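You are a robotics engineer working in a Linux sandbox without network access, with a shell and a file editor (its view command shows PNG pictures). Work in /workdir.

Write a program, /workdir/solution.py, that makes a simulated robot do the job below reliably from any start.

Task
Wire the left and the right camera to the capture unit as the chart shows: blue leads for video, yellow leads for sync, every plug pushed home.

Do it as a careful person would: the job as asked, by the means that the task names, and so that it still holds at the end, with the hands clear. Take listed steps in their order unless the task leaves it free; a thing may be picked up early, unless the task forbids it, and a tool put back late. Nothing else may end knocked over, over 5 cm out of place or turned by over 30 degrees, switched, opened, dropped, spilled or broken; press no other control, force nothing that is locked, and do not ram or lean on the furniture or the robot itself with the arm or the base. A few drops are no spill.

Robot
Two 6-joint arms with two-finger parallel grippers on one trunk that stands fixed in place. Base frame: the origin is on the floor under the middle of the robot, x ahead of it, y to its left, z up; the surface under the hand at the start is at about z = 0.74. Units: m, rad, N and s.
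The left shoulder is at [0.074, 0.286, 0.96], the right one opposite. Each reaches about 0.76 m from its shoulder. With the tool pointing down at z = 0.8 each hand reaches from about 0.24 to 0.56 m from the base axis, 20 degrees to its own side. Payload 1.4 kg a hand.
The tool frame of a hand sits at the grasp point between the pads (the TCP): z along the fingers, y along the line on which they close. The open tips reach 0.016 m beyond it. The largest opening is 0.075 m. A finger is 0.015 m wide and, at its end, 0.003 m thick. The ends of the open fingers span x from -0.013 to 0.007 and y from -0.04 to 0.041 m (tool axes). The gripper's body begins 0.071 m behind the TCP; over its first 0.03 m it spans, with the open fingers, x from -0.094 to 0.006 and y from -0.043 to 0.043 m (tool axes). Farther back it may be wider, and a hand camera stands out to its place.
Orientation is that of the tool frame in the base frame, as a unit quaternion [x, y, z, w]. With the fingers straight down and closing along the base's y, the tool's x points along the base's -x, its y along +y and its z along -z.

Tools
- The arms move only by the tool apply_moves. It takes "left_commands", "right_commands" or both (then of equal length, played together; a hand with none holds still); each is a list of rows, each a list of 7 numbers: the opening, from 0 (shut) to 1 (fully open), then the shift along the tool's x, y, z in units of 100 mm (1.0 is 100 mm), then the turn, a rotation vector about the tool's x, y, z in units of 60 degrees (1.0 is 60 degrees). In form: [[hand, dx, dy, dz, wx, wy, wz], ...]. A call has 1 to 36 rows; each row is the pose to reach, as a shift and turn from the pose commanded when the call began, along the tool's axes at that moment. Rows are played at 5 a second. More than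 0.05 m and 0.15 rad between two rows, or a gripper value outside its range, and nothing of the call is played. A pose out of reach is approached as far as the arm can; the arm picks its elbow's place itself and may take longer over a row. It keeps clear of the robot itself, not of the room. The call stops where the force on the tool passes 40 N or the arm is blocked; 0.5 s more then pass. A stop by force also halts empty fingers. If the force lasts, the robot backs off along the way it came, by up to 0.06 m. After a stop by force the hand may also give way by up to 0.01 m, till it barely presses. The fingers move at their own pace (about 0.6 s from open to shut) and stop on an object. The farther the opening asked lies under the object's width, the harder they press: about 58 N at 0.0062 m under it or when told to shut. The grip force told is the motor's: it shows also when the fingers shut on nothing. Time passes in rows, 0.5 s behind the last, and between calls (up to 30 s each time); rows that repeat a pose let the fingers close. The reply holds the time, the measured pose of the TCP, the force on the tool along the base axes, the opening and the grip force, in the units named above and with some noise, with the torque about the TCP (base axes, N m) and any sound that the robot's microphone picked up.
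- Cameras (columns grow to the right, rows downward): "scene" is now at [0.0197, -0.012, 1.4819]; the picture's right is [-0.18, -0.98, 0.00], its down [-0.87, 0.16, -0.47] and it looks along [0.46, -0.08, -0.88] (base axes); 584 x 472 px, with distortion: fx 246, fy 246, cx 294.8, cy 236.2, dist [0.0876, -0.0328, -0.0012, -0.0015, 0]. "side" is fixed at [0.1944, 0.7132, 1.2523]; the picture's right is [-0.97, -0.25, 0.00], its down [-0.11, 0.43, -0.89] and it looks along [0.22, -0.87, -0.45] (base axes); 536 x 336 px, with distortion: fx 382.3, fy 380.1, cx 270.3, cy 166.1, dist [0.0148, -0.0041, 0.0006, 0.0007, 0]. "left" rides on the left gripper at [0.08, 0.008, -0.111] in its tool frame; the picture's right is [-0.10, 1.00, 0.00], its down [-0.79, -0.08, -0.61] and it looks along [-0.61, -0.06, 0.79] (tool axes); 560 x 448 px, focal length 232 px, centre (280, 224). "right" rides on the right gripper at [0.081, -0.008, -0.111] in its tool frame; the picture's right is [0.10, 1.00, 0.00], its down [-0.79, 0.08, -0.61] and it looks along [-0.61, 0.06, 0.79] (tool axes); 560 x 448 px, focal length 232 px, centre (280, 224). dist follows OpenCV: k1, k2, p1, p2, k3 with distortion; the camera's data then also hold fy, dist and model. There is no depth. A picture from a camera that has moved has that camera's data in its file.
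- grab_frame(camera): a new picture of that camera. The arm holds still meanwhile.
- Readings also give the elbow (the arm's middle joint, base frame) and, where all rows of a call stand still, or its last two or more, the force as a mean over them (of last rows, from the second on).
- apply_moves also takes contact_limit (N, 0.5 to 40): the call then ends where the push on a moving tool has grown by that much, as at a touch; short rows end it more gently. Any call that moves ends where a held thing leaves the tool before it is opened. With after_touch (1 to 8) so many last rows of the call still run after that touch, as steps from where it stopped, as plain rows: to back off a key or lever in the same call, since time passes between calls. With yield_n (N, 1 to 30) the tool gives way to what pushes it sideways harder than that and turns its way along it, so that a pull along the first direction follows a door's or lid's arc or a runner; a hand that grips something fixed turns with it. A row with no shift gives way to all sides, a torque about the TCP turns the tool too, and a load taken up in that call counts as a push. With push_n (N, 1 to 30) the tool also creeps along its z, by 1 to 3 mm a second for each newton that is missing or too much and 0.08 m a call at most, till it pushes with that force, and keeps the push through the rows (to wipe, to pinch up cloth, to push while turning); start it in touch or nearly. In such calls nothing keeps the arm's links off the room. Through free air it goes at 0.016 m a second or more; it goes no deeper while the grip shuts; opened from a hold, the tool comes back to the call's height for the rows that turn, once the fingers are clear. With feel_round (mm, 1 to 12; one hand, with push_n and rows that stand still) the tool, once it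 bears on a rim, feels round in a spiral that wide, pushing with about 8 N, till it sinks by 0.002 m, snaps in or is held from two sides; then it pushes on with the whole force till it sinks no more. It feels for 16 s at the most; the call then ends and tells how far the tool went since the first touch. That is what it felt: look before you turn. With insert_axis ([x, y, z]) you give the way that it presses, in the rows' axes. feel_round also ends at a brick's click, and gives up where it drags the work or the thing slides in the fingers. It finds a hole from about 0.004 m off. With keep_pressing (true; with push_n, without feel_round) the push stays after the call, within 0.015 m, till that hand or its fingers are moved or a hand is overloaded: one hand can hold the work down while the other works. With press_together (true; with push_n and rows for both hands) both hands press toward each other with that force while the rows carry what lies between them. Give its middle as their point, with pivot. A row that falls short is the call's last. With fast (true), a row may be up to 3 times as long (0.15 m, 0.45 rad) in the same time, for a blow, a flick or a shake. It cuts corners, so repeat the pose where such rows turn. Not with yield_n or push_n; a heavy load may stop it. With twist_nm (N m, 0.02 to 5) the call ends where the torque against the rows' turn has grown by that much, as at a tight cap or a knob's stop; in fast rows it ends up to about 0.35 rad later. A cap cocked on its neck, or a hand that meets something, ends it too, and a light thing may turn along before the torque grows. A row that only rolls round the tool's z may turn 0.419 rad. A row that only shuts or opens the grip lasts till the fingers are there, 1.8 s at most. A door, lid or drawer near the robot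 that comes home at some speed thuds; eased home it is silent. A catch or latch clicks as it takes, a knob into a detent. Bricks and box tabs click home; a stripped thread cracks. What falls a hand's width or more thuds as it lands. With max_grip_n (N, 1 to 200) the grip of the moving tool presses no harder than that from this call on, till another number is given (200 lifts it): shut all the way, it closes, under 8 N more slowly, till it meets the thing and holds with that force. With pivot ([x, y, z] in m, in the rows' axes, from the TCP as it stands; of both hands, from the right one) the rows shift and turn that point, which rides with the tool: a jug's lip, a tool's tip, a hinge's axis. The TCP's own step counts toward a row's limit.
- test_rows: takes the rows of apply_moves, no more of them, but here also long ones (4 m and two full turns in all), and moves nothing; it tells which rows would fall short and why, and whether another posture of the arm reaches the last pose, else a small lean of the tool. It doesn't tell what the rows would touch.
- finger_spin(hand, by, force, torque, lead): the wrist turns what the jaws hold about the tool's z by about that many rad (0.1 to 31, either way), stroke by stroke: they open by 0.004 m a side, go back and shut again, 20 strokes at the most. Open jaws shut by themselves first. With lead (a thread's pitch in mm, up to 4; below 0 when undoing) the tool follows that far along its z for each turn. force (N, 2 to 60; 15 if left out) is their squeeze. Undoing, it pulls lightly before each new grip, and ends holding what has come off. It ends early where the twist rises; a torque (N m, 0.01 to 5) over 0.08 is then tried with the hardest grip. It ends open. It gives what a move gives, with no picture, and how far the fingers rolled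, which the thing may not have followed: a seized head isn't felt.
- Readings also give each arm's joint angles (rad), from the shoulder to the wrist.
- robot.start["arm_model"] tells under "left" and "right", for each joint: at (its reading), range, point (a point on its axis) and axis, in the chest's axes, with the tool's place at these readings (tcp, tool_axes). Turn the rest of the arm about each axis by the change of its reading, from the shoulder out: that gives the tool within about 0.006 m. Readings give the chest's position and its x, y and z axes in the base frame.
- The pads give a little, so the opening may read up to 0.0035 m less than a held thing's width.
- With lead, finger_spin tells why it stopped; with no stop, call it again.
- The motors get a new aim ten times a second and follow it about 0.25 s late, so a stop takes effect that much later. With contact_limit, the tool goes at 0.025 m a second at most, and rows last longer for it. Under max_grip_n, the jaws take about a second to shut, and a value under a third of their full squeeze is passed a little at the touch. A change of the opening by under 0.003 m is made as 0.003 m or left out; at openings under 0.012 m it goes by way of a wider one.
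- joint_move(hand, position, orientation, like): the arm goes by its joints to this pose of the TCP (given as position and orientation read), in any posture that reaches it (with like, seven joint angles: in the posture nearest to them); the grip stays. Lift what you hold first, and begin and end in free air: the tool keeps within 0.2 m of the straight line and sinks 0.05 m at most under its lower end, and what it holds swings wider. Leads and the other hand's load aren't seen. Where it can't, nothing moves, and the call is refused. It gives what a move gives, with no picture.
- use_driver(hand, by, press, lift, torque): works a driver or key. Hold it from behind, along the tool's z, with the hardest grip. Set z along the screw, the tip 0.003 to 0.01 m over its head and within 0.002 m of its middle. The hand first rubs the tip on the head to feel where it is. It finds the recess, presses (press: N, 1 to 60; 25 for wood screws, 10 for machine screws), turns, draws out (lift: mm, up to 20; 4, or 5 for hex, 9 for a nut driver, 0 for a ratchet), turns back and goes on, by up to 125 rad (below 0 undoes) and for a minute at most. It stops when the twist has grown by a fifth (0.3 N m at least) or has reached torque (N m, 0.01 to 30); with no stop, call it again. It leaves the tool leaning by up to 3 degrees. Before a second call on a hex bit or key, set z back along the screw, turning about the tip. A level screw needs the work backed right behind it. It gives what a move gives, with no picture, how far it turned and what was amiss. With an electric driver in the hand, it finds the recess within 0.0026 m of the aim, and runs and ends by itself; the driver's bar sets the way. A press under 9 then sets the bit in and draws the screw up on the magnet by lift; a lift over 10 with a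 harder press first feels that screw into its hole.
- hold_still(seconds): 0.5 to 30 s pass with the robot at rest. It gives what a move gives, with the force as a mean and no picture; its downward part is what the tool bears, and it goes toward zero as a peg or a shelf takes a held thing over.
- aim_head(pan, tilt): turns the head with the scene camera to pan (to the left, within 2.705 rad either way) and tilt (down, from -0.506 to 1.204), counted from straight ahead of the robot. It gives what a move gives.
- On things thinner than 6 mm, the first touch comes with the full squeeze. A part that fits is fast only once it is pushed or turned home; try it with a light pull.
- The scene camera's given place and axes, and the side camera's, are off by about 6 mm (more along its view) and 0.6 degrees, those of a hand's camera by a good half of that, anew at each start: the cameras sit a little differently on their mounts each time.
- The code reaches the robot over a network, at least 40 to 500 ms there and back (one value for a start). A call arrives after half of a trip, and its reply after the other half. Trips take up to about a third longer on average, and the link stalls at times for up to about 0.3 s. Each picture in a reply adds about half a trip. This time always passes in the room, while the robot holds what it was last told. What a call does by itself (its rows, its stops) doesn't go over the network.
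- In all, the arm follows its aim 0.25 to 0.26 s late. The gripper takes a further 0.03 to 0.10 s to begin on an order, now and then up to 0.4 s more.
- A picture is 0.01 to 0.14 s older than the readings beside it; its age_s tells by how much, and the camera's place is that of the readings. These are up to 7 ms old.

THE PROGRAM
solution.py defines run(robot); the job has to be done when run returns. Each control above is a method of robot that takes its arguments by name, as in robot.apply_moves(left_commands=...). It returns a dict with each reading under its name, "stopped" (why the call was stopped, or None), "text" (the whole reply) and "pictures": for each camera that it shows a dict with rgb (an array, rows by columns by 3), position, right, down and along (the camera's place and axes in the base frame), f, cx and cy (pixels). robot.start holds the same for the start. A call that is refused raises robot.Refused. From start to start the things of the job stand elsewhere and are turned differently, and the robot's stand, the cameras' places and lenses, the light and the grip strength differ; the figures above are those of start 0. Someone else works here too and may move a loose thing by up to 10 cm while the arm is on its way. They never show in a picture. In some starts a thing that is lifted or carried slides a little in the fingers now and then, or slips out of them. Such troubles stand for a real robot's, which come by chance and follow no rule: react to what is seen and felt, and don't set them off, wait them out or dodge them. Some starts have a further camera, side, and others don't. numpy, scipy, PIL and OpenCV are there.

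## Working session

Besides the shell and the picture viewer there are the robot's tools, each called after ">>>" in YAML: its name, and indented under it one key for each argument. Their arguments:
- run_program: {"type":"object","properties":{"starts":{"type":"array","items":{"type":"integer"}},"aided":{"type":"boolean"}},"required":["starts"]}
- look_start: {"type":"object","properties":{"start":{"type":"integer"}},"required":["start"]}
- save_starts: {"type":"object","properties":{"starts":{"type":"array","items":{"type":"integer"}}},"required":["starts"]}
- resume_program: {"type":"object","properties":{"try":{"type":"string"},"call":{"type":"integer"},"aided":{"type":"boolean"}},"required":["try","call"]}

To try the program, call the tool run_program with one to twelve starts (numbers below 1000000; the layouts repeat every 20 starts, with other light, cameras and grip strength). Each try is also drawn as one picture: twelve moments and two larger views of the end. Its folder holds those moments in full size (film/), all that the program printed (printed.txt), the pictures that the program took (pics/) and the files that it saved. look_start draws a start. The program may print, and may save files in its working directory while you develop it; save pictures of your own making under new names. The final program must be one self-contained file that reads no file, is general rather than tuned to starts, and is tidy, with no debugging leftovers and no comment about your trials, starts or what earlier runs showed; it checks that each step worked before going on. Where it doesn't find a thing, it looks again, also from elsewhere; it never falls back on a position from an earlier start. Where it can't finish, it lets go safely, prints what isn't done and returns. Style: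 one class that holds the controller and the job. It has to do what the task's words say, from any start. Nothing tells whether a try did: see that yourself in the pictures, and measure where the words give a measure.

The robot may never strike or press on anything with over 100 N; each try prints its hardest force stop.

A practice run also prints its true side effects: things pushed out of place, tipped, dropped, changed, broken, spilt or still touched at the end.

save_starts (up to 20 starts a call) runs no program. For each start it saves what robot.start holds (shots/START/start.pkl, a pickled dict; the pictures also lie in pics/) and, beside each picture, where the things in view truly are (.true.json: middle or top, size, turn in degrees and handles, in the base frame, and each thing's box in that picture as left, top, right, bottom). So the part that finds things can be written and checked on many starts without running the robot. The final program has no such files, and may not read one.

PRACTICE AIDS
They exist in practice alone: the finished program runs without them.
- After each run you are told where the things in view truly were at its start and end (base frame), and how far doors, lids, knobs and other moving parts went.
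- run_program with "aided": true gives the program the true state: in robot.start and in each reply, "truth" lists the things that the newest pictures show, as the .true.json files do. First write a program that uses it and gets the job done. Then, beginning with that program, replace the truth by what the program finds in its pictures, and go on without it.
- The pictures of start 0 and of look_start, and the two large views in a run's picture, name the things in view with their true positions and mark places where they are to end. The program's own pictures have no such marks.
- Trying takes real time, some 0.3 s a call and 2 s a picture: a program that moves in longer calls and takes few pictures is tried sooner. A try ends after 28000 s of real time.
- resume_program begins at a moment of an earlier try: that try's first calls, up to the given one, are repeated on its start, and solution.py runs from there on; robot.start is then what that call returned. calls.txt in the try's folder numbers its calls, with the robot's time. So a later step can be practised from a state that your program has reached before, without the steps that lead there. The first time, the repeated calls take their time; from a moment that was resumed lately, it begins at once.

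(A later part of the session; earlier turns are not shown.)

```bash
cd /workdir && cat build.sh && wc -l src/*.py && ./build.sh x_job && wc -l solution.py && ls runs | tail -20
```

```text
#!/bin/bash
cd /workdir
cat src/p[1-8]_*.py > dev/lib.py
if [ -n "$1" ]; then cat dev/lib.py dev/hooks.py dev/$1.py > solution.py
else cat src/p[1-9]_*.py | grep -v 'self\.trace(' > solution.py; fi
python -c "import ast;ast.parse(open('solution.py').read())"
  229 src/p1_geometry.py
  251 src/p2_vision.py
  143 src/p3_leads.py
  126 src/p4_trace.py
   77 src/p5_grips.py
  265 src/p6_motion.py
  262 src/p7_handling.py
  179 src/p8_plan.py
    4 src/p9_run.py
 1536 total
1612 solution.py
016_start19
017_start19
018_start19
019_start19
020_start19
021_start19
022_start19
023_start19
024_start10
024_start11
024_start12
024_start14
024_start15
024_start16
024_start18
024_start4
024_start6
024_start7
024_start9
025_start6
```

```bash
cd /workdir && cat src/p1_geometry.py src/p2_vision.py
```

```text
"""Wire a stereo pair of cameras to its capture unit with four patch leads.

All seeing is done with the two hand cameras. The rig (unit and cameras) is the
reference: every picture that shows it also calibrates the arm that took it.
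The joints are soft and sticky, so moves and pushes are planned joint by joint.
"""
from contextlib import suppress
from itertools import islice, product
from types import SimpleNamespace as Record

import cv2
import numpy as np
from scipy.spatial import cKDTree

X, Y, Z = np.eye(3)
HANDS = ("left", "right")
SIDE = {"left": 1, "right": -1}
TABLE = 0.74
FULL_OPENING = 0.075


# ---------------------------------------------------------------- geometry

def rotation(vector):
    return cv2.Rodrigues(np.asarray(vector, float))[0]


def rotation_vector(matrix):
    axis = np.array([matrix[2, 1] - matrix[1, 2], matrix[0, 2] - matrix[2, 0],
                     matrix[1, 0] - matrix[0, 1]]) / 2
    sine = np.linalg.norm(axis)
    return axis * np.arctan2(sine, (np.trace(matrix) - 1) / 2) / max(sine, 1e-12)


def frame(place=(0, 0, 0), axes=np.eye(3)):
    pose = np.eye(4)
    pose[:3, :3], pose[:3, 3] = axes, place
    return pose


def squared_up(axes):
    u, _, vt = np.linalg.svd(axes)
    return u @ vt


def quaternion_axes(quaternion):
    vector, w = np.array(quaternion[:3], float), quaternion[3]
    sine = np.linalg.norm(vector)
    return rotation(vector * 2 * np.arctan2(sine, w) / max(sine, 1e-12))


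def twist(step):
    """The pose that a small shift and rotation vector lead to."""
    return frame(step[:3], rotation(step[3:]))


def untwist(pose):
    return np.r_[pose[:3, 3], rotation_vector(pose[:3, :3])]


def inverse(pose):
    return frame(-pose[:3, :3].T @ pose[:3, 3], pose[:3, :3].T)


def carry(pose, points):
    return np.asarray(points) @ pose[:3, :3].T + pose[:3, 3]


def shifted(pose, shift):
    return frame(pose[:3, 3] + shift, pose[:3, :3])


def pose_gap(start, end):
    """Shift and rotation vector from one pose to another, in the outer axes."""
    return np.r_[end[:3, 3] - start[:3, 3], rotation_vector(end[:3, :3] @ start[:3, :3].T)]


def heading(pose):
    return np.arctan2(pose[1, 0], pose[0, 0])


def wrapped(angle):
    return (angle + np.pi) % (2 * np.pi) - np.pi


def level_pose(place, yaw):
    return frame(place, rotation(Z * yaw))


def hand_pose(place, yaw, lean):
    """A tool pose whose fingers point down, leaning forward toward yaw."""
    return frame(place, rotation(Z * yaw) @ rotation(-Y * lean) @ np.diag([-1.0, 1.0, -1.0]))


def hand_yaw(pose):
    return np.arctan2(-pose[0, 1], pose[1, 1])


def spread(shift, degrees):
    """Covariance of a pose from its uncertainty in metres and in degrees."""
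    return np.diag(np.r_[np.ones(3) * shift, np.radians(np.ones(3) * degrees)] ** 2)


# ---------------------------------------------------------------- one arm

MOVING_JOINTS = [0, 1, 3, 4, 5, 6]
STIFFNESS = np.array([80.0, 80.0, 80.0, 10.0, 10.0, 10.0])   # N m / rad
STICTION = np.array([5, 21, 17, 19, 16, 12]) / 1000          # rad that a joint trails its aim
BACKLASH = np.array([3.0, 1.5, 0.0, 0.0, 3.0, 1.7]) / 1000
# What is calibrated: joint zeros, sag, the arm's base and the camera's mount.
CALIBRATION_SPREAD = np.r_[[0.035] * 6, [0.04] * 3, 0.02, 0.02, 0.008, 0.02, 0.02, 0.05,
                           [0.0015] * 3, [0.006] * 3]
MODEL_NOISE = spread(0.0004, 0.12)


def nominal_mount(hand):
    along = np.array([-0.6092, -0.0595 * SIDE[hand], 0.7908])
    right = np.array([-0.0975 * SIDE[hand], 0.9952, 0.0])
    return frame((0.080, 0.008 * SIDE[hand], -0.111),
                 squared_up(np.column_stack([right, np.cross(along, right), along])))


def new_arm(start, hand):
    model = start["arm_model"][hand]
    chest = np.array(start["chest position"])
    axes = np.array(model["axis"])[MOVING_JOINTS]
    zero = np.array(model["at"])[MOVING_JOINTS]
    tool = frame(model["tcp"] + chest, squared_up(np.array(model["tool_axes"]).T))
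    return Record(
        hand=hand, zero=zero, tool=tool, limits=np.array(model["range"])[MOVING_JOINTS],
        points=np.array(model["point"])[MOVING_JOINTS] + chest, axes=axes / np.linalg.norm(axes, axis=1)[:, None],
        mount=nominal_mount(hand),
        calibration=np.zeros(len(CALIBRATION_SPREAD)), covariance=np.diag(CALIBRATION_SPREAD ** 2),
        sightings=[], trim=np.eye(4), q=zero.copy(), aim=zero.copy(), slack=np.zeros(6),
        trail=np.array([-STICTION, STICTION]), opening=1.0, width=FULL_OPENING, force=np.zeros(3),
        gains=np.ones(3))


def forward(arm, q):
    """The tool's pose by the motors, and its Jacobian."""
    pose, axes, points = np.eye(4), np.empty((6, 3)), np.empty((6, 3))
    for i, angle in enumerate(q - arm.zero):
        axes[i], points[i] = pose[:3, :3] @ arm.axes[i], carry(pose, arm.points[i])
        turn = rotation(arm.axes[i] * angle)
        pose = pose @ frame(arm.points[i] - turn @ arm.points[i], turn)
    pose = pose @ arm.tool
    return pose, np.vstack([np.cross(axes, pose[:3, 3] - points).T, axes.T])


def modelled_camera(arm, q, calibration):
    """Where the hand's camera is at these angles of the links."""
    q = q + calibration[:6]
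    q[1:4] += calibration[6:9] * forward(arm, q)[1][2, 1:4]
    base = frame(arm.points[0]) @ twist(calibration[9:15]) @ frame(-arm.points[0])
    return base @ forward(arm, q)[0] @ arm.mount @ twist(calibration[15:])


def true_camera(arm, q=None):
    """The model's camera, trimmed by the newest picture. The links lag the motors by the gears' slack."""
    return modelled_camera(arm, arm.q - arm.slack if q is None else q, arm.calibration) @ arm.trim


def true_tool(arm, q=None):
    return true_camera(arm, q) @ inverse(arm.mount)


def true_jacobian(arm):
    q = arm.q - arm.slack
    return np.column_stack([pose_gap(true_tool(arm, q), true_tool(arm, q + 1e-5 * unit)) / 1e-5 for unit in np.eye(6)])


def solve_joints(arm, pose, q=None):
    """Joint angles, near q if given, that truly give this tool pose, or None."""
    if q is None:
        toward, sense = pose[:3, 3] - arm.points[0], arm.axes[0, 2]
        bearing = np.arctan2(toward[1], toward[0])
        q = [sense * bearing, 0.6, 1.6, 0.6, np.pi / 2, sense * wrapped(bearing - hand_yaw(pose))]
    q = np.array(q)
    for _ in range(25):
        error = pose_gap(true_tool(arm, q), pose)
        if np.abs(error).max() < 3e-5:
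            return q
        jacobian = forward(arm, q)[1]
        step = np.linalg.solve(jacobian.T @ jacobian + 1e-5 * np.eye(6), jacobian.T @ error)
        q += step / max(1.0, np.abs(step).max() / 0.4)
    return None


def joint_margin(arm, q):
    """How far the nearest joint is from its limit, or the elbow from being straight."""
    if q is None:
        return -1.0
    return min((q - arm.limits[:, 0]).min(), (arm.limits[:, 1] - q).min(), q[2] - 0.45)


def note_joints(arm, q, pose):
    """Take up a reading of the motors, refined with the more finely read pose of the tool."""
    reckoned, jacobian = forward(arm, q)
    weighted = jacobian.T / np.r_[[0.00015] * 3, [0.001] * 3] ** 2
    q = q + np.linalg.solve(weighted @ jacobian + np.eye(6) / 0.0008 ** 2, weighted @ pose_gap(reckoned, pose))
    arm.slack, arm.q = np.clip(arm.slack + q - arm.q, -BACKLASH, BACKLASH), q


def calibration_jacobian(arm, q):
    back = inverse(modelled_camera(arm, q, arm.calibration))
    return np.array([untwist(back @ modelled_camera(arm, q, arm.calibration + 1e-5 * unit)) / 1e-5
                     for unit in np.eye(len(arm.calibration))]).T


def camera_covariance(arm):
    jacobian = calibration_jacobian(arm, arm.q - arm.slack)
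    return jacobian @ arm.covariance @ jacobian.T + MODEL_NOISE


def calibrate(arm, camera, information):
    """Fit the arm's model to all places at which its camera was seen to be, this one included."""
    q = arm.q - arm.slack
    weight = information - information @ np.linalg.solve(np.linalg.inv(MODEL_NOISE) + information, information)
    arm.sightings.append(Record(q=q, camera=camera, weight=weight, jacobian=calibration_jacobian(arm, q)))
    for tolerance in (1e9, 60.0, 20.0, 20.0):
        normal = np.diag(CALIBRATION_SPREAD ** -2)
        pull = -normal @ arm.calibration
        for seen in arm.sightings:
            error = untwist(inverse(modelled_camera(arm, seen.q, arm.calibration)) @ seen.camera)
            weighted = seen.jacobian.T @ seen.weight / (1 + error @ seen.weight @ error / tolerance)
            normal, pull = normal + weighted @ seen.jacobian, pull + weighted @ error
        arm.covariance = np.linalg.inv(normal)
        arm.calibration = arm.calibration + arm.covariance @ pull
    arm.trim = inverse(modelled_camera(arm, q, arm.calibration)) @ camera

# ---------------------------------------------------------------- pictures

BLUE, YELLOW, LIGHT, DARK, NOT_GREEN, THIN_LINE = range(6)
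CHANNELS = np.array([[-1, 0, 1], [0.5, 0.5, -1], [1 / 3] * 3, [-1 / 3] * 3, [0.5, -1, 0.5], [1 / 3] * 3], np.float32)
TABLE_COLOUR = np.array([105, 121, 106])
FINGER_TIP = np.array([0.006, 0.0, 0.016])    # the fingers' rear corner, lowest when the hand leans
# A finger's outer rear edge and its inner front edge: x, y beyond half the opening, z.
FINGER_BACK = np.array([[6, 2.77, 16.44], [6, 4.14, 9], [6, 7.62, -10.48], [6, 23.57, -48.75], [6, 23.73, -60]]) / 1000
FINGER_FRONT = np.array([[-5, 0.03, 16], [-20, 0.27, 0], [-45, 2.32, -26]]) / 1000


def new_view(picture, gains=1.0):
    rgb = np.asarray(picture["rgb"], np.float32)[..., :3] * np.float32(gains)
    return Record(rgb=rgb, f=picture["f"], centre=np.array([picture["cx"], picture["cy"]]) - 0.5,
                  channels=np.ascontiguousarray(np.vstack(np.moveaxis(rgb @ CHANNELS.T, 2, 0))),
                  size=np.array(rgb.shape[1::-1]), hidden=np.zeros(rgb.shape[:2], np.uint8), pose=None)


def project(view, points):
    """Pixels of points given in the camera's frame."""
    return points[..., :2] / np.maximum(points[..., 2:], 1e-3) * view.f + view.centre


def pixels(view, points):
    return project(view, carry(inverse(view.pose), points))


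def sample(image, uv, interpolation=cv2.INTER_LINEAR):
    uv = np.clip(uv, -10, 30000).astype(np.float32)
    return cv2.remap(image, uv[..., 0], uv[..., 1], interpolation)


def in_sight(view, uv, border=5):
    inside = ((uv >= border) & (uv < view.size - 1 - border)).all(-1)
    spot = np.where(inside[..., None], uv, 0).round().astype(int)
    return inside & (view.hidden[spot[..., 1], spot[..., 0]] == 0)


def colour_gains(view):
    """Gains that give the table its usual green, and so undo the camera's colour cast."""
    uv = pixels(view, np.stack(np.meshgrid(np.arange(0.24, 0.5, 0.01), np.arange(-0.45, 0.45, 0.01), [TABLE]), -1))
    columns, rows = uv[in_sight(view, uv)].astype(int).T
    return TABLE_COLOUR / np.median(view.rgb[rows, columns], axis=0)


def fill_hull(mask, uv):
    hull = cv2.convexHull(np.clip(uv * 16, -1e5, 1e5).astype(np.int32))
    cv2.fillConvexPoly(mask, hull, 1, shift=4)


def finger_line(line, side, width):
    return (line + Y * width / 2) * [1, side, 1]


def gripper_mask(view, mount, width):
    mask = np.zeros_like(view.hidden)
    parts = [[(x, y, z) for x in (0.004, -0.09) for y in (-0.044, 0.044) for z in (-0.066, -0.09)],
             [(x, y, z) for x in (-0.015, -0.07) for y in (-0.033, 0.033) for z in (-0.08, -0.17)]]
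    for side in (1, -1):
        back, front = finger_line(FINGER_BACK, side, width), finger_line(FINGER_FRONT, side, width)
        inner = finger_line(FINGER_BACK * [1, 0, 1], side, width)
        parts += [[*back[:3], *inner[:3], *front[:2]], [*back[2:], *inner[2:], *front[1:]],
                  finger_line(np.array([(x, y, z) for x in (0.007, -0.05) for y in (-width / 2, 0.026)
                                        for z in (-0.059, -0.066)]), side, width)]
    for part in parts:
        fill_hull(mask, project(view, carry(inverse(mount), part)))
    return mask


def grown(mask, radius):
    return cv2.dilate(mask, cv2.getStructuringElement(cv2.MORPH_ELLIPSE, (2 * radius + 1,) * 2))


def find_edges(view, uv, normals, channel, reach):
    """How far along each normal the picture's edge lies, and whether there is one."""
    steps = np.arange(-reach - 2.5, reach + 2.51, 0.25)
    profile = 0
    for aside in (-0.7, 0, 0.7):
        spots = uv[:, None] + steps[:, None] * normals[:, None] + aside * normals[:, None, ::-1] * [-1, 1]
        spots = np.clip(spots, 1, view.size - 3)
        spots[..., 1] += view.size[1] * channel[:, None]
        profile = profile + sample(view.channels, spots, cv2.INTER_CUBIC) / 3
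    k = np.arange(-10, 11) * 0.25
    step_kernel = k * np.exp(-k ** 2)
    line_kernel = (1 - 2 * k ** 2) * np.exp(-k ** 2)
    windows = np.lib.stride_tricks.sliding_window_view(profile, len(k), axis=1)
    answer = np.where(channel[:, None] == THIN_LINE, windows @ (2 * line_kernel / np.abs(line_kernel).sum()),
                      windows @ (2 * step_kernel / np.abs(step_kernel).sum()))
    steps = steps[11:-11]
    before, middle, after = answer[:, :-2], answer[:, 1:-1], answer[:, 2:]
    peaks = (middle >= before) & (middle > after)
    best = np.arange(len(uv)), (peaks * middle * np.exp(-0.5 * (steps / reach) ** 2)).argmax(1)
    a, b, c = before[best], middle[best], after[best]
    return steps[best[1]] + 0.125 * (a - c) / np.minimum(a - 2 * b + c, -1e-6), peaks[best] & (b > 5)


def fit_outline(view, outline, guess, covariance, reaches, start=np.zeros(6)):
    """Move a model, posed in the camera's frame, onto the picture's edges.

    outline(pose) gives its edge points, their inward normals in the picture and their channels.
    """
    prior, step = np.linalg.inv(covariance), start.copy()
    fit = Record(pose=guess, step=step, information=np.zeros((6, 6)), hits=0, share=0.0)
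    for reach in reaches:
        pose = guess @ twist(step)
        points, normals, channel = outline(pose)
        seen = carry(pose, points)
        uv = project(view, seen)
        keep = in_sight(view, uv) & (seen[:, 2] > 0.02)
        if keep.sum() < 8:
            return fit
        points, normals, channel, seen, uv = points[keep], normals[keep], channel[keep], seen[keep], uv[keep]
        offset, found = find_edges(view, uv, normals, channel, reach)
        pull = np.c_[normals, -(normals * seen[:, :2]).sum(1) / seen[:, 2]] * view.f / seen[:, 2:] @ pose[:3, :3]
        jacobian = np.c_[pull, np.cross(points, pull)]
        change = np.zeros(6)
        for tolerance in reach * np.array([1.0, 0.5, 0.3, 0.2, 0.2]):
            weighted = jacobian.T * found / (1 + ((offset - jacobian @ change) / tolerance) ** 2) / 0.5 ** 2
            change = np.linalg.solve(weighted @ jacobian + prior, weighted @ offset - prior @ step)
        step = untwist(twist(step) @ twist(change))
    good = found & (np.abs(offset - jacobian @ change) < 0.6)
    return Record(pose=guess @ twist(step), step=step, information=weighted @ jacobian,
                  hits=int(good.sum()), share=float(good.mean()))


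def edge(start, end, inward, facing, channel, count):
    """Rows of point, direction, inward direction, the face's normal and channel."""
    start, end = np.array(start, float), np.array(end, float)
    points = start + ((np.arange(count) + 0.5) / count)[:, None] * (end - start)
    rest = np.r_[(end - start) / np.linalg.norm(end - start), inward, facing, channel]
    return np.hstack([points, np.tile(rest, (count, 1))])


def rectangle(middle, up, half_width, half_height, channel, long_count, short_count):
    wide, high, facing = Y * half_width, up * half_height, np.cross(up, Y)
    return np.vstack([rows for s in (1, -1) for rows in (
        edge(middle + s * high - 0.85 * wide, middle + s * high + 0.85 * wide, -s * up, facing, channel, long_count),
        edge(middle + s * wide - 0.7 * high, middle + s * wide + 0.7 * high, -s * Y, facing, channel, short_count))])


def circle(middle, radius, channel):
    out = np.array([np.cos(a) * Y + np.sin(a) * Z for a in np.arange(8) * np.pi / 4])
    return np.hstack([middle + radius * out, np.cross(X, out), -out, np.tile(np.r_[-X, channel], (8, 1))])


def edges_outline(view, edges, placed=np.eye(4)):
    """The outline, for fit_outline, of a table of edges that is placed in the fitted frame."""
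    points = carry(placed, edges[:, :3])
    along, inward, facing = (edges[:, k:k + 3] @ placed[:3, :3].T for k in (3, 6, 9))
    channel = edges[:, 12].astype(int)

    def outline(pose):
        sight = inverse(pose)[:3, 3] - points
        front = (sight * facing).sum(1) / np.linalg.norm(sight, axis=1) > np.where(channel >= DARK, 0.05, 0.25)
        uv, ahead, inside = (project(view, carry(pose, points + 1e-4 * way)) for way in (0, along, inward))
        normals = (ahead - uv)[:, ::-1] * [-1, 1]
        normals *= (np.sign((normals * (inside - uv)).sum(1)) / (np.linalg.norm(normals, axis=1) + 1e-12))[:, None]
        return points[front], normals[front], channel[front]
    return outline


def finger_edges(width):
    rows = []
    for side in (1, -1):
        back, front = finger_line(FINGER_BACK, side, width), finger_line(FINGER_FRONT, side, width)
        rows += [edge(a, b, -side * Y, X, DARK, n) for a, b, n in zip(back, back[1:], (4, 6, 20, 10))]
        rows += [edge(a, b, side * Y, X, DARK, 10) for a, b in zip(front, front[1:])]
        rows.append(edge(back[0] - side * 0.0004 * Y, back[0] - side * 0.0012 * Y, -Z, X, DARK, 5))
    return np.vstack(rows)


# ---------------------------------------------------------------- the rig
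# Its frame lies on the table under the middle of the unit's face; x points into the sockets.

VIDEO, SYNC = BLUE, YELLOW
KIND_NAME = {VIDEO: "video", SYNC: "sync"}
UNIT_HEIGHT, CAMERA_HEIGHT, CAMERA_OFFSET = 0.055, 0.060, 0.240


def socket_place(device, hand, kind):
    """The socket for one camera's video or sync, on that camera or on the unit."""
    if device == "unit":
        return np.array([0, (0.052 if kind == VIDEO else -0.052) + 0.026 * SIDE[hand], UNIT_HEIGHT])
    return np.array([0, CAMERA_OFFSET * SIDE[hand] + (0.018 if kind == VIDEO else -0.018), CAMERA_HEIGHT])


def rig_edges():
    rows = [rectangle(Z * (UNIT_HEIGHT - 0.037), Z, 0.055, 0.0055, DARK, 20, 3)]
    for hand in HANDS:
        for kind in (VIDEO, SYNC):
            unit, camera = socket_place("unit", hand, kind), socket_place("camera", hand, kind)
            rows += [rectangle(unit + Z * 0.021, Z, 0.021, 0.005, kind, 10, 3),
                     rectangle(unit + [0.01856, 0, 0.03545], X, 0.0232, 0.0087, kind, 8, 3),
                     rectangle(camera + Z * 0.0201, Z, 0.01475, 0.0052, kind, 8, 3)]
            if kind == VIDEO:
                rows += [rectangle(unit, Z, 0.00655, 0.0045, DARK, 4, 3),
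                         rectangle(camera, Z, 0.0068, 0.0049, THIN_LINE, 4, 3)]
            else:
                rows += [circle(unit, 0.0021, DARK), circle(camera, 0.0025, THIN_LINE)]
        middle = np.array([0, CAMERA_OFFSET * SIDE[hand], CAMERA_HEIGHT])
        rows += [rectangle(middle + [0.0305, 0, 0.0306], X, 0.02825, 0.0116, LIGHT, 10, 5),
                 edge(middle + [0.001, -0.031, -0.0189], middle + [0.001, 0.031, -0.0189], Z, -X, DARK, 14)]
        for s in (1, -1):
            rows += [edge(middle + [0.002, s * 0.0357, -0.015], middle + [0.002, s * 0.0357, 0.026], -s * Y, -s * Y, DARK, 8),
                     edge(middle + [0.004, s * 0.0357, -0.0189], middle + [0.062, s * 0.0357, -0.0189], Z, s * Y, DARK, 10)]
    return np.vstack(rows)


RIG_EDGES = rig_edges()


def colour_maps(view, blur):
    """How blue and how yellow each pixel is, whatever its brightness."""
    rgb = cv2.GaussianBlur(view.rgb, (0, 0), blur)
    red, green, blue = np.moveaxis(rgb / (rgb.sum(2, keepdims=True) + 45), 2, 0)
    return blue - (red + green) / 2, np.minimum(red, green) - blue


def rig_guesses(view, tilt, count):
    """Places of the rig at which its coloured labels best match the picture, if the camera is off by this tilt."""
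    blue, yellow = colour_maps(view, 1.2)
    tint = np.clip(blue, 0, 0.12) - np.clip(yellow - 0.05, 0, 0.12)
    tint = np.where(view.hidden, 0, tint).astype(np.float32)
    marks, weights = [], []
    for hand in HANDS:
        for kind in (VIDEO, SYNC):
            unit, camera = socket_place("unit", hand, kind), socket_place("camera", hand, kind)
            sign = 1 if kind == VIDEO else -1
            for aside in (-Y, Y):
                marks += [unit + Z * 0.021 + 0.014 * aside, unit + [0.0186, 0, 0.035] + 0.014 * aside,
                          unit + 0.014 * aside, unit + [0.045, 0, 0.035] + 0.014 * aside]
                weights += [sign, sign, -sign, -sign]
            marks += [camera + Z * 0.02, camera]
            weights += [sign, -sign]
    xs, ys = np.arange(0.38, 0.72, 0.005), np.arange(-0.3, 0.3, 0.006)
    grid = np.stack(np.meshgrid(xs, ys, [TABLE], indexing="ij"), -1).reshape(-1, 3)
    tilted = frame(view.pose[:3, 3], rotation(tilt)) @ frame(-view.pose[:3, 3])
    guesses = []
    for yaw in np.radians(np.arange(-24, 25, 3)):
        spots = carry(tilted, grid[:, None] + np.array(marks) @ rotation(Z * yaw).T)
        score = sample(tint, pixels(view, spots)) @ weights
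        guesses.append((score.max(), tilted @ level_pose(grid[score.argmax()], yaw)))
    return [pose for _, pose in sorted(guesses, key=lambda guess: -guess[0])[:count]]


def fit_rig(view, rig, covariance, reaches, start=np.zeros(6)):
    """The fit's step is what the rig seems to have moved about the camera."""
    return fit_outline(view, edges_outline(view, RIG_EDGES, inverse(view.pose) @ rig), np.eye(4),
                       covariance, reaches, start)
```

```bash
cd /workdir && cat src/p3_leads.py src/p4_trace.py src/p5_grips.py
```

```text
# ---------------------------------------------------------------- the leads
# A plug's frame lies on its axis at the front of its body; x points to the tip.

BODY_LENGTH, BOOT_LENGTH, NOSE_LENGTH, PLUG_HEIGHT = 0.028, 0.010, 0.013, 0.007
MAP_CORNER, MAP_STEP, MAP_SHAPE = np.array([0.12, -0.62]), 0.002, (280, 620)
# Boxes in the rig's frame: the unit, and each camera's body and foot.
RIG_BOXES = [np.array([[0, -0.11, 0], [0.15, 0.11, 0.091]])] + [
    np.array(box) + Y * side * CAMERA_OFFSET for side in (1, -1)
    for box in ([[0, -0.036, 0.040], [0.10, 0.036, 0.091]], [[0.0, -0.036, 0], [0.07, 0.036, 0.006]])]


def box_corners(box):
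    return np.stack(np.meshgrid(*np.transpose(box)), -1).reshape(-1, 3)


def map_points(height):
    return np.dstack([np.moveaxis(np.indices(MAP_SHAPE), 0, 2) * MAP_STEP + MAP_CORNER, np.full(MAP_SHAPE, height)])


def map_values(image, points):
    return sample(image, np.atleast_2d((points[..., :2] - MAP_CORNER) / MAP_STEP)[None, ..., ::-1].reshape(
        -1, points.shape[-2], 2)).reshape(points.shape[:-1])


def lead_colours(view):
    """For each kind of lead, how much of each pixel has its colour."""
    blue, yellow = colour_maps(view, 0.6)
    return {VIDEO: np.clip((blue - 0.02) / 0.14, 0, 1), SYNC: np.clip((yellow - 0.05) / 0.14, 0, 1)}


def table_map(views, height):
    """The leads' colours on the table seen from above, each place from the pictures that show it best."""
    points = map_points(TABLE + height)
    total, colours = np.zeros(MAP_SHAPE, np.float32), {VIDEO: 0, SYNC: 0}
    for view in views:
        uv, sight = pixels(view, points), view.pose[:3, 3] - points
        clear = cv2.erode(in_sight(view, uv, 2).astype(np.float32), np.ones((3, 3)))
        weight = clear * cv2.blur(clear, (9, 9)) ** 4 * (0.3 * sight[..., 2] / (sight ** 2).sum(2)) ** 8
        total = total + weight
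        colours = {kind: colours[kind] + weight * sample(tint, uv) for kind, tint in view.colours.items()}
    colours = {kind: (tint / (total + 1e-12)).astype(np.float32) for kind, tint in colours.items()}
    for tint in colours.values():
        wide = cv2.morphologyEx((tint > 0.15).astype(np.uint8), cv2.MORPH_OPEN, np.ones((25, 25)))
        tint[grown(wide, 12) > 0] = 0
    return colours


def patch(back, front, inner, outer):
    """Points of two strips that lie along a plug, mirrored about its axis."""
    across = np.linspace(inner, outer, 3)
    return np.stack(np.meshgrid(np.linspace(back, front, 7), np.r_[across, -across], [0]), -1).reshape(-1, 3)


def plug_guesses(tint):
    """Poses at which a map shows a thick coloured end with a thin tail, the best first."""
    thick = cv2.blur(tint, (5, 5))
    spots = map_points(TABLE + PLUG_HEIGHT)[thick > 0.7]
    if not 0 < len(spots) < 30000:
        return []
    parts = [(patch(-0.011, 0.011, 0.001, 0.0045), 1.0), (patch(-0.036, -0.018, 0, 0.001), 0.4),
             (patch(0.019, 0.030, 0.001, 0.006), -0.7), (patch(-0.040, -0.026, 0.007, 0.011), -0.4),
             (patch(-0.010, 0.010, 0.014, 0.018), -0.3)]
    yaws = np.radians(np.arange(0, 360, 6))
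    scores = np.array([sum(weight * map_values(tint, spots[:, None] + part @ rotation(Z * yaw).T).mean(1)
                           for part, weight in parts) for yaw in yaws])
    guesses = []
    for i in np.argsort(-scores.max(0)):
        if scores[:, i].max() > 0.6 and all(np.linalg.norm(spots[i] - other) > 0.014 for other, _, _ in guesses):
            guesses.append((spots[i], yaws[scores[:, i].argmax()], scores[:, i].max()))
    return [(level_pose(spot, yaw) @ frame(X * BODY_LENGTH / 2), score) for spot, yaw, score in guesses]


def ring(x, radius, count=16):
    angles = np.arange(count) * 2 * np.pi / count
    return np.c_[np.full(count, x), radius * np.cos(angles), radius * np.sin(angles)]


def rounded_box(box, radius):
    core = box_corners(np.array(box) + [[radius], [-radius]])
    out = np.array([way for way in np.ndindex(2, 2, 2) if any(way)]) * 1.0
    out *= radius / np.linalg.norm(out, axis=1)[:, None]
    return np.vstack([corner + out * np.sign(corner - core.mean(0)) for corner in core])


PLUG_BODY = {VIDEO: rounded_box([[-BODY_LENGTH, -0.0079, -0.0068], [0, 0.0079, 0.0068]], 0.0015),
             SYNC: np.vstack([ring(0, 0.0067, 32), ring(-BODY_LENGTH, 0.0067, 32)])}
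PLUG_TAIL = np.vstack([ring(-BODY_LENGTH, 0.0048), ring(-BODY_LENGTH - BOOT_LENGTH, 0.004), ring(-0.06, 0.005)])
PLUG_NOSE = box_corners([[0, -0.006, -0.004], [NOSE_LENGTH, 0.006, 0.004]])


def plug_outline(view, kind):
    """The outline, for fit_outline, of a plug's body where neither its tail nor its nose covers it."""
    body = PLUG_BODY[kind]

    def outline(pose):
        uv = project(view, carry(pose, body))
        hull = cv2.convexHull(uv.astype(np.float32), returnPoints=False).ravel()
        hull = np.r_[hull, hull[0]]
        sides = np.diff(uv[hull], axis=0)
        lengths = np.r_[0, np.cumsum(np.linalg.norm(sides, axis=1))]
        along = np.linspace(0, lengths[-1], int(np.clip(lengths[-1] / 1.5, 24, 90)), endpoint=False)
        points = np.column_stack([np.interp(along, lengths, body[hull, k]) for k in range(3)])
        normals = sides[np.searchsorted(lengths, along, "right") - 1][:, ::-1] * [-1, 1]
        normals /= np.linalg.norm(normals, axis=1)[:, None]
        faces_camera = pose[:3, 0] @ pose[:3, 3] < 0
        covers = [cv2.convexHull(project(view, carry(pose, part)).astype(np.float32))
                  for part in (PLUG_TAIL, PLUG_NOSE)[:1 + faces_camera]]
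        free = np.array([all(cv2.pointPolygonTest(cover, spot, True) < -1.0 for cover in covers)
                         for spot in project(view, carry(pose, points)).tolist()])
        return points[free], normals[free], np.full(free.sum(), kind)
    return outline


def fit_plug(view, kind, guesses, shifts, degrees, reaches, trust=1.25):
    """The plug's outline fitted to the picture from these guesses; the first counts for more, by a factor."""
    covariance = np.diag(np.r_[shifts, np.radians(degrees)] ** 2)
    outline, tint = plug_outline(view, kind), view.rgb @ CHANNELS[kind]
    fits = [fit_outline(view, outline, inverse(view.pose) @ guess, covariance, reaches) for guess in guesses]
    for fit in fits:
        fit.score = 0.0
        if fit.hits > 8:
            points, normals, _ = outline(fit.pose)
            uv = project(view, carry(fit.pose, points))[None]
            contrast = sample(tint, uv + 1.5 * normals) - sample(tint, uv - 1.5 * normals)
            fit.score = fit.share * np.clip(contrast / 5, 0, 1).mean() ** 3
        fit.pose = view.pose @ fit.pose
    return max(fits, key=lambda fit: fit.score * (trust if fit is fits[0] else 1))


def fit_lying_plug(view, kind, plug, doubt, reaches):
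    """Fit a plug that lies about here, within doubt. Its cable may lift its rear, or twist it onto an edge."""
    steps = [frame(doubt * np.array([x, y, 0])) for x, y in product((0, -1.5, 1.5), (0, -1.2, 1.2))]
    leeway = [doubt, doubt, 0.0005 + 0.1 * doubt], [2, 2, 1000 * doubt + 1], reaches
    fit = fit_plug(view, kind, [plug @ step for step in steps], *leeway)
    if fit.share > 0.85:
        return fit
    attitudes = [frame(0, rotation(Y * dip)) for dip in (0, 0.25)]
    attitudes += [frame(Z * 0.003, rotation(X * roll)) for roll in (-0.8, 0.8) if kind == VIDEO]
    flat = level_pose(plug[:3, 3], heading(plug))
    other = fit_plug(view, kind, [flat @ step @ attitude for step, attitude in product(steps, attitudes)], *leeway)
    return other if other.share > 0.8 and other.score > 1.25 * fit.score else fit


# ---------------------------------------------------------------- which plugs belong together

CABLE_RADIUS, STRIDE = 0.003, 0.008
CABLE_LENGTH = {VIDEO: 0.472, SYNC: 0.495}      # from one plug's body to the other's
CHART_TRUST = 10.0                              # the pictures must speak so much against a lead that was wired
BENDS = np.radians([(turn, climb) for turn in (-32, -20, -12, -6, -2, 2, 6, 12, 20, 32) for climb in (-7, 0, 7)])


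def colour_evidence(views, kind):
    """A function that tells how well all the pictures agree that points in space have a lead's colour."""
    tints = []
    for view in views:
        colours = view.colours
        tints.append(cv2.GaussianBlur(np.maximum(colours[kind], 0.5 * colours[VIDEO + SYNC - kind]), (0, 0), 0.7))

    def evidence(points):
        total, weights = 0.5 * 0.02, 0.02
        for view, tint in zip(views, tints):
            uv = pixels(view, points)
            weight = in_sight(view, uv, 2) * (0.1 / ((points - view.pose[:3, 3]) ** 2).sum(-1)) ** 2
            total, weights = total + weight * sample(tint, uv), weights + weight
        return total / weights
    return evidence


def varied_best(points, angles, costs):
    """The best of these courses; only so many from each patch of table, so that both ways of a crossing stay."""
    order = np.argsort(costs)
    cells = np.c_[points / [0.003, 0.003, 0.006], angles / 0.17].round() @ 1000.0 ** np.arange(5)
    order = order[np.sort(np.unique(cells[order], return_index=True)[1])]
    patches = (points[order, :2] / 0.02).round() @ [1, 1000]
    grouped = np.argsort(patches, kind="stable")
    ranks = np.arange(len(order)) - np.searchsorted(patches[grouped], patches[grouped])
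    return order[np.sort(grouped[ranks < 130])[:700]]


def follow_cable(evidence, plug, length):
    """The best courses of a cable that leaves this plug: one set of candidates for each stride."""
    points, angles, costs = carry(plug, [-X * BODY_LENGTH]), np.array([[heading(plug) + np.pi, 0]]), np.zeros(1)
    strides = [Record(points=points, angles=angles, costs=costs, parents=[0])]
    for _ in range(round(length / STRIDE)):
        angles = angles[:, None] + BENDS
        yaw, climb = np.moveaxis(angles, 2, 0)
        points = points[:, None] + STRIDE * np.dstack([np.cos(yaw) * np.cos(climb), np.sin(yaw) * np.cos(climb),
                                                       np.sin(climb)])
        height = np.maximum(points[..., 2] - TABLE - CABLE_RADIUS, 0)
        points[..., 2] = TABLE + CABLE_RADIUS + height
        climb[height == 0] = 0
        costs = (costs[:, None] + (BENDS ** 2).sum(1) * 6 + 2 * (1 - evidence(points))
                 + np.interp(height, [0, 0.015, 0.06, 0.1], [0, 0.15, 0.3, 3])).ravel()
        points, angles = points.reshape(-1, 3), angles.reshape(-1, 2)
        keep = varied_best(points, angles, costs)
        points, angles, costs = points[keep], angles[keep], costs[keep]
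        strides.append(Record(points=points, angles=angles, costs=costs, parents=keep // len(BENDS)))
    return strides


def course(strides, count, index):
    points = []
    for stride in strides[count::-1]:
        points.append(stride.points[index])
        index = stride.parents[index]
    return np.array(points[::-1])


def meeting(first, second, length):
    """The cost and the course of the best cable of this length whose halves come from two plugs and meet."""
    def marks(stride, sense):
        yaw = stride.angles[:, 0]
        return np.c_[stride.points / [0.003, 0.003, 0.008], sense * np.c_[np.cos(yaw), np.sin(yaw)] / 0.35]

    best, total = (np.inf, None), len(first) - 1
    for count in range(6, total - 5, 3):
        near = first[count]
        tree = cKDTree(np.c_[marks(near, 1), np.sqrt(near.costs - near.costs[0])])
        for rest in range(total - count - 2, total - count + 3):
            far = second[rest]
            gaps, indices = tree.query(np.c_[marks(far, -1), 0 * far.costs], distance_upper_bound=7)
            costs = near.costs[0] + gaps ** 2 + far.costs + (((count + rest) * STRIDE - length) / 0.008) ** 2
            if costs.min() < best[0]:
                index = costs.argmin()
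                best = costs[index], np.vstack([course(first, count, indices[index]), course(second, rest, index)[-2::-1]])
    return best


def lead_options(views, kind, ends):
    """Every way in which a cable may join two of these ends, or run from one to a plug that is not seen."""
    evidence, length, options = colour_evidence(views, kind), CABLE_LENGTH[kind], []
    courses = [follow_cable(evidence, end.pose, length) for end in ends]
    for i, (end, strides) in enumerate(zip(ends, courses)):
        for other, back in zip(ends[:i], courses):
            cost, path = meeting(strides, back, length)
            if end.socket and other.socket == partner(end.socket):
                cost -= CHART_TRUST
            if path is not None:
                options.append(Record(kind=kind, ends=[end, other], path=path, cost=cost + end.doubt + other.doubt))
        path = course(strides, len(strides) - 1, 0)
        hidden = Record(pose=level_pose(path[-1], strides[-1].angles[0, 0]) @ frame(X * BODY_LENGTH),
                        socket=None, doubt=None)
        options.append(Record(kind=kind, ends=[end, hidden], path=path, cost=strides[-1].costs[0] + end.doubt + 15))
    return options


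def find_leads(views, tint, kind, seated):
    """The two leads of a kind, given the map of their colour and the poses of the plugs that are in sockets.

    A lead's lead_by tells how much worse the best other pairing of the plugs explains the pictures.
    """
    ends = [Record(pose=pose, socket=socket, doubt=-50.0) for socket, pose in seated.items()]
    guesses = plug_guesses(tint)
    ends += [Record(pose=pose, socket=None, doubt=20 * max(0.0, 1.3 - score))
             for rank, (pose, score) in enumerate(guesses[:6 - len(seated)]) if rank < 4 - len(seated) or score > 0.9]
    options = lead_options(views, kind, ends)
    for option in options:
        option.key = {id(end) for end in option.ends}
    pairs = sorted(((a, b) for i, a in enumerate(options) for b in options[:i] if not a.key & b.key),
                   key=lambda pair: pair[0].cost + pair[1].cost)
    if not pairs:
        return []
    for lead, other in (pairs[0], pairs[0][::-1]):
        rival = next((a.cost + b.cost for a, b in pairs
                      if any(o.key & lead.key and o.key & other.key for o in (a, b))), np.inf)
        lead.lead_by = rival - lead.cost - other.cost
    return list(pairs[0])


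# ---------------------------------------------------------------- grips
# A grip is taken on a spot: a level frame on the table under a plug or a cable, with x along the lead.
# Its style is the hand's turn from the spot, its lean forward and its tilt sideways, in degrees.

LEAN = 35                 # at this lean the fingers' front edge stands about upright
PLUG_IN_STYLES = [(turn, LEAN, 0) for turn in (0, 10, -10, 20, -20)]
CARRY_STYLES = list(product((0, 180, 15, -15, 165, -165), (LEAN, 10), (0, 10, -10, 18, -18)))
HOVER = Z * 0.035
GRIPPED_WIDTH = {VIDEO: 0.0152, SYNC: 0.0124}
EDGEWISE_WIDTH = 0.0131   # of a video plug that lies on its side
SOCKETS = [(device, hand, kind) for kind in (VIDEO, SYNC) for hand in HANDS for device in ("camera", "unit")]


def socket_name(socket):
    device, hand, kind = socket
    return f"the {hand} {KIND_NAME[kind]} socket of the {device}"


def partner(socket):
    """The socket that the chart joins to this one."""
    return ("unit" if socket[0] == "camera" else "camera", *socket[1:])


def plug_spot(plug):
    return level_pose([*carry(plug, -X * 0.015)[:2], TABLE], heading(plug))


def cable_spot(path, index):
    along = path[index - 1] - path[index + 1]
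    return level_pose([*path[index, :2], TABLE], np.arctan2(along[1], along[0]))


def grip_pose(spot, style=(0, LEAN, 0), opening=0.0):
    """The hand astride a spot, with its lower fingertip on the table."""
    turn, lean, tilt = np.radians(style)
    return (spot @ level_pose(Z * abs(np.sin(tilt)) * (opening / 2 + 0.003), turn) @ frame(0, rotation(X * tilt))
            @ hand_pose(-X * 0.006, 0, lean) @ frame(-FINGER_TIP))


USUAL_HOLD = inverse(grip_pose(plug_spot(np.eye(4)))) @ frame(Z * (TABLE + PLUG_HEIGHT))


def hand_points(opening):
    """Points on the outside of the fingers, the gripper's body and the camera, in the tool's frame."""
    fingers = [(x, side * (opening / 2 + np.interp(-z, -FINGER_BACK[:, 2], FINGER_BACK[:, 1])), z)
               for z in np.linspace(0.016, -0.062, 14) for side in (1, -1)
               for x in np.linspace(np.interp(-z, -FINGER_FRONT[:, 2], FINGER_FRONT[:, 0]), 0.006, 4)]
    body = [(x, y, -0.071) for x in np.linspace(-0.094, 0.006, 7) for y in np.linspace(-0.043, 0.043, 7)]
    return np.vstack([fingers, body, box_corners([[0.06, -0.028, -0.13], [0.10, 0.028, -0.095]])])


def trunk_room(arm, q):
    """How far the hand is from the place where the robot stops it short of its own body."""
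    outmost = np.vstack([box_corners([[-0.094, -0.043, -0.071], [0.006, 0.043, -0.071]]),
                         [[0.006, 0.018, 0.016], [0.006, -0.018, 0.016], arm.mount[:3, 3]]])
    return carry(forward(arm, q)[0], outmost)[:, 0].min() - 0.191


def lead_points(lead):
    """Rows of x, y and radius of discs that cover a lead as seen from above."""
    cable = np.vstack([lead.path, (lead.path[1:] + lead.path[:-1]) / 2])
    plugs = np.vstack([carry(end.pose, np.outer([-0.022, -0.014, -0.006, 0.005], X)) for end in lead.ends])
    return np.vstack([np.c_[cable[:, :2], np.full(len(cable), CABLE_RADIUS)],
                      np.c_[plugs[:, :2], np.full(len(plugs), 0.009)]])


def side_room(spot, clutter, back=0.014, front=0.010):
    """How far to either side of a spot the table is free of discs, from so far behind it to so far before it."""
    along, aside = ((clutter[:, :2] - spot[:2, 3]) @ spot[:2, :2]).T
    beyond = np.maximum(np.maximum(along - front, -back - along) - clutter[:, 2], 0)
    return np.min(np.abs(aside) - clutter[:, 2] + 5 * beyond, initial=1.0)


def path_from(lead, end):
    return lead.path if end is lead.ends[0] else lead.path[::-1]
```

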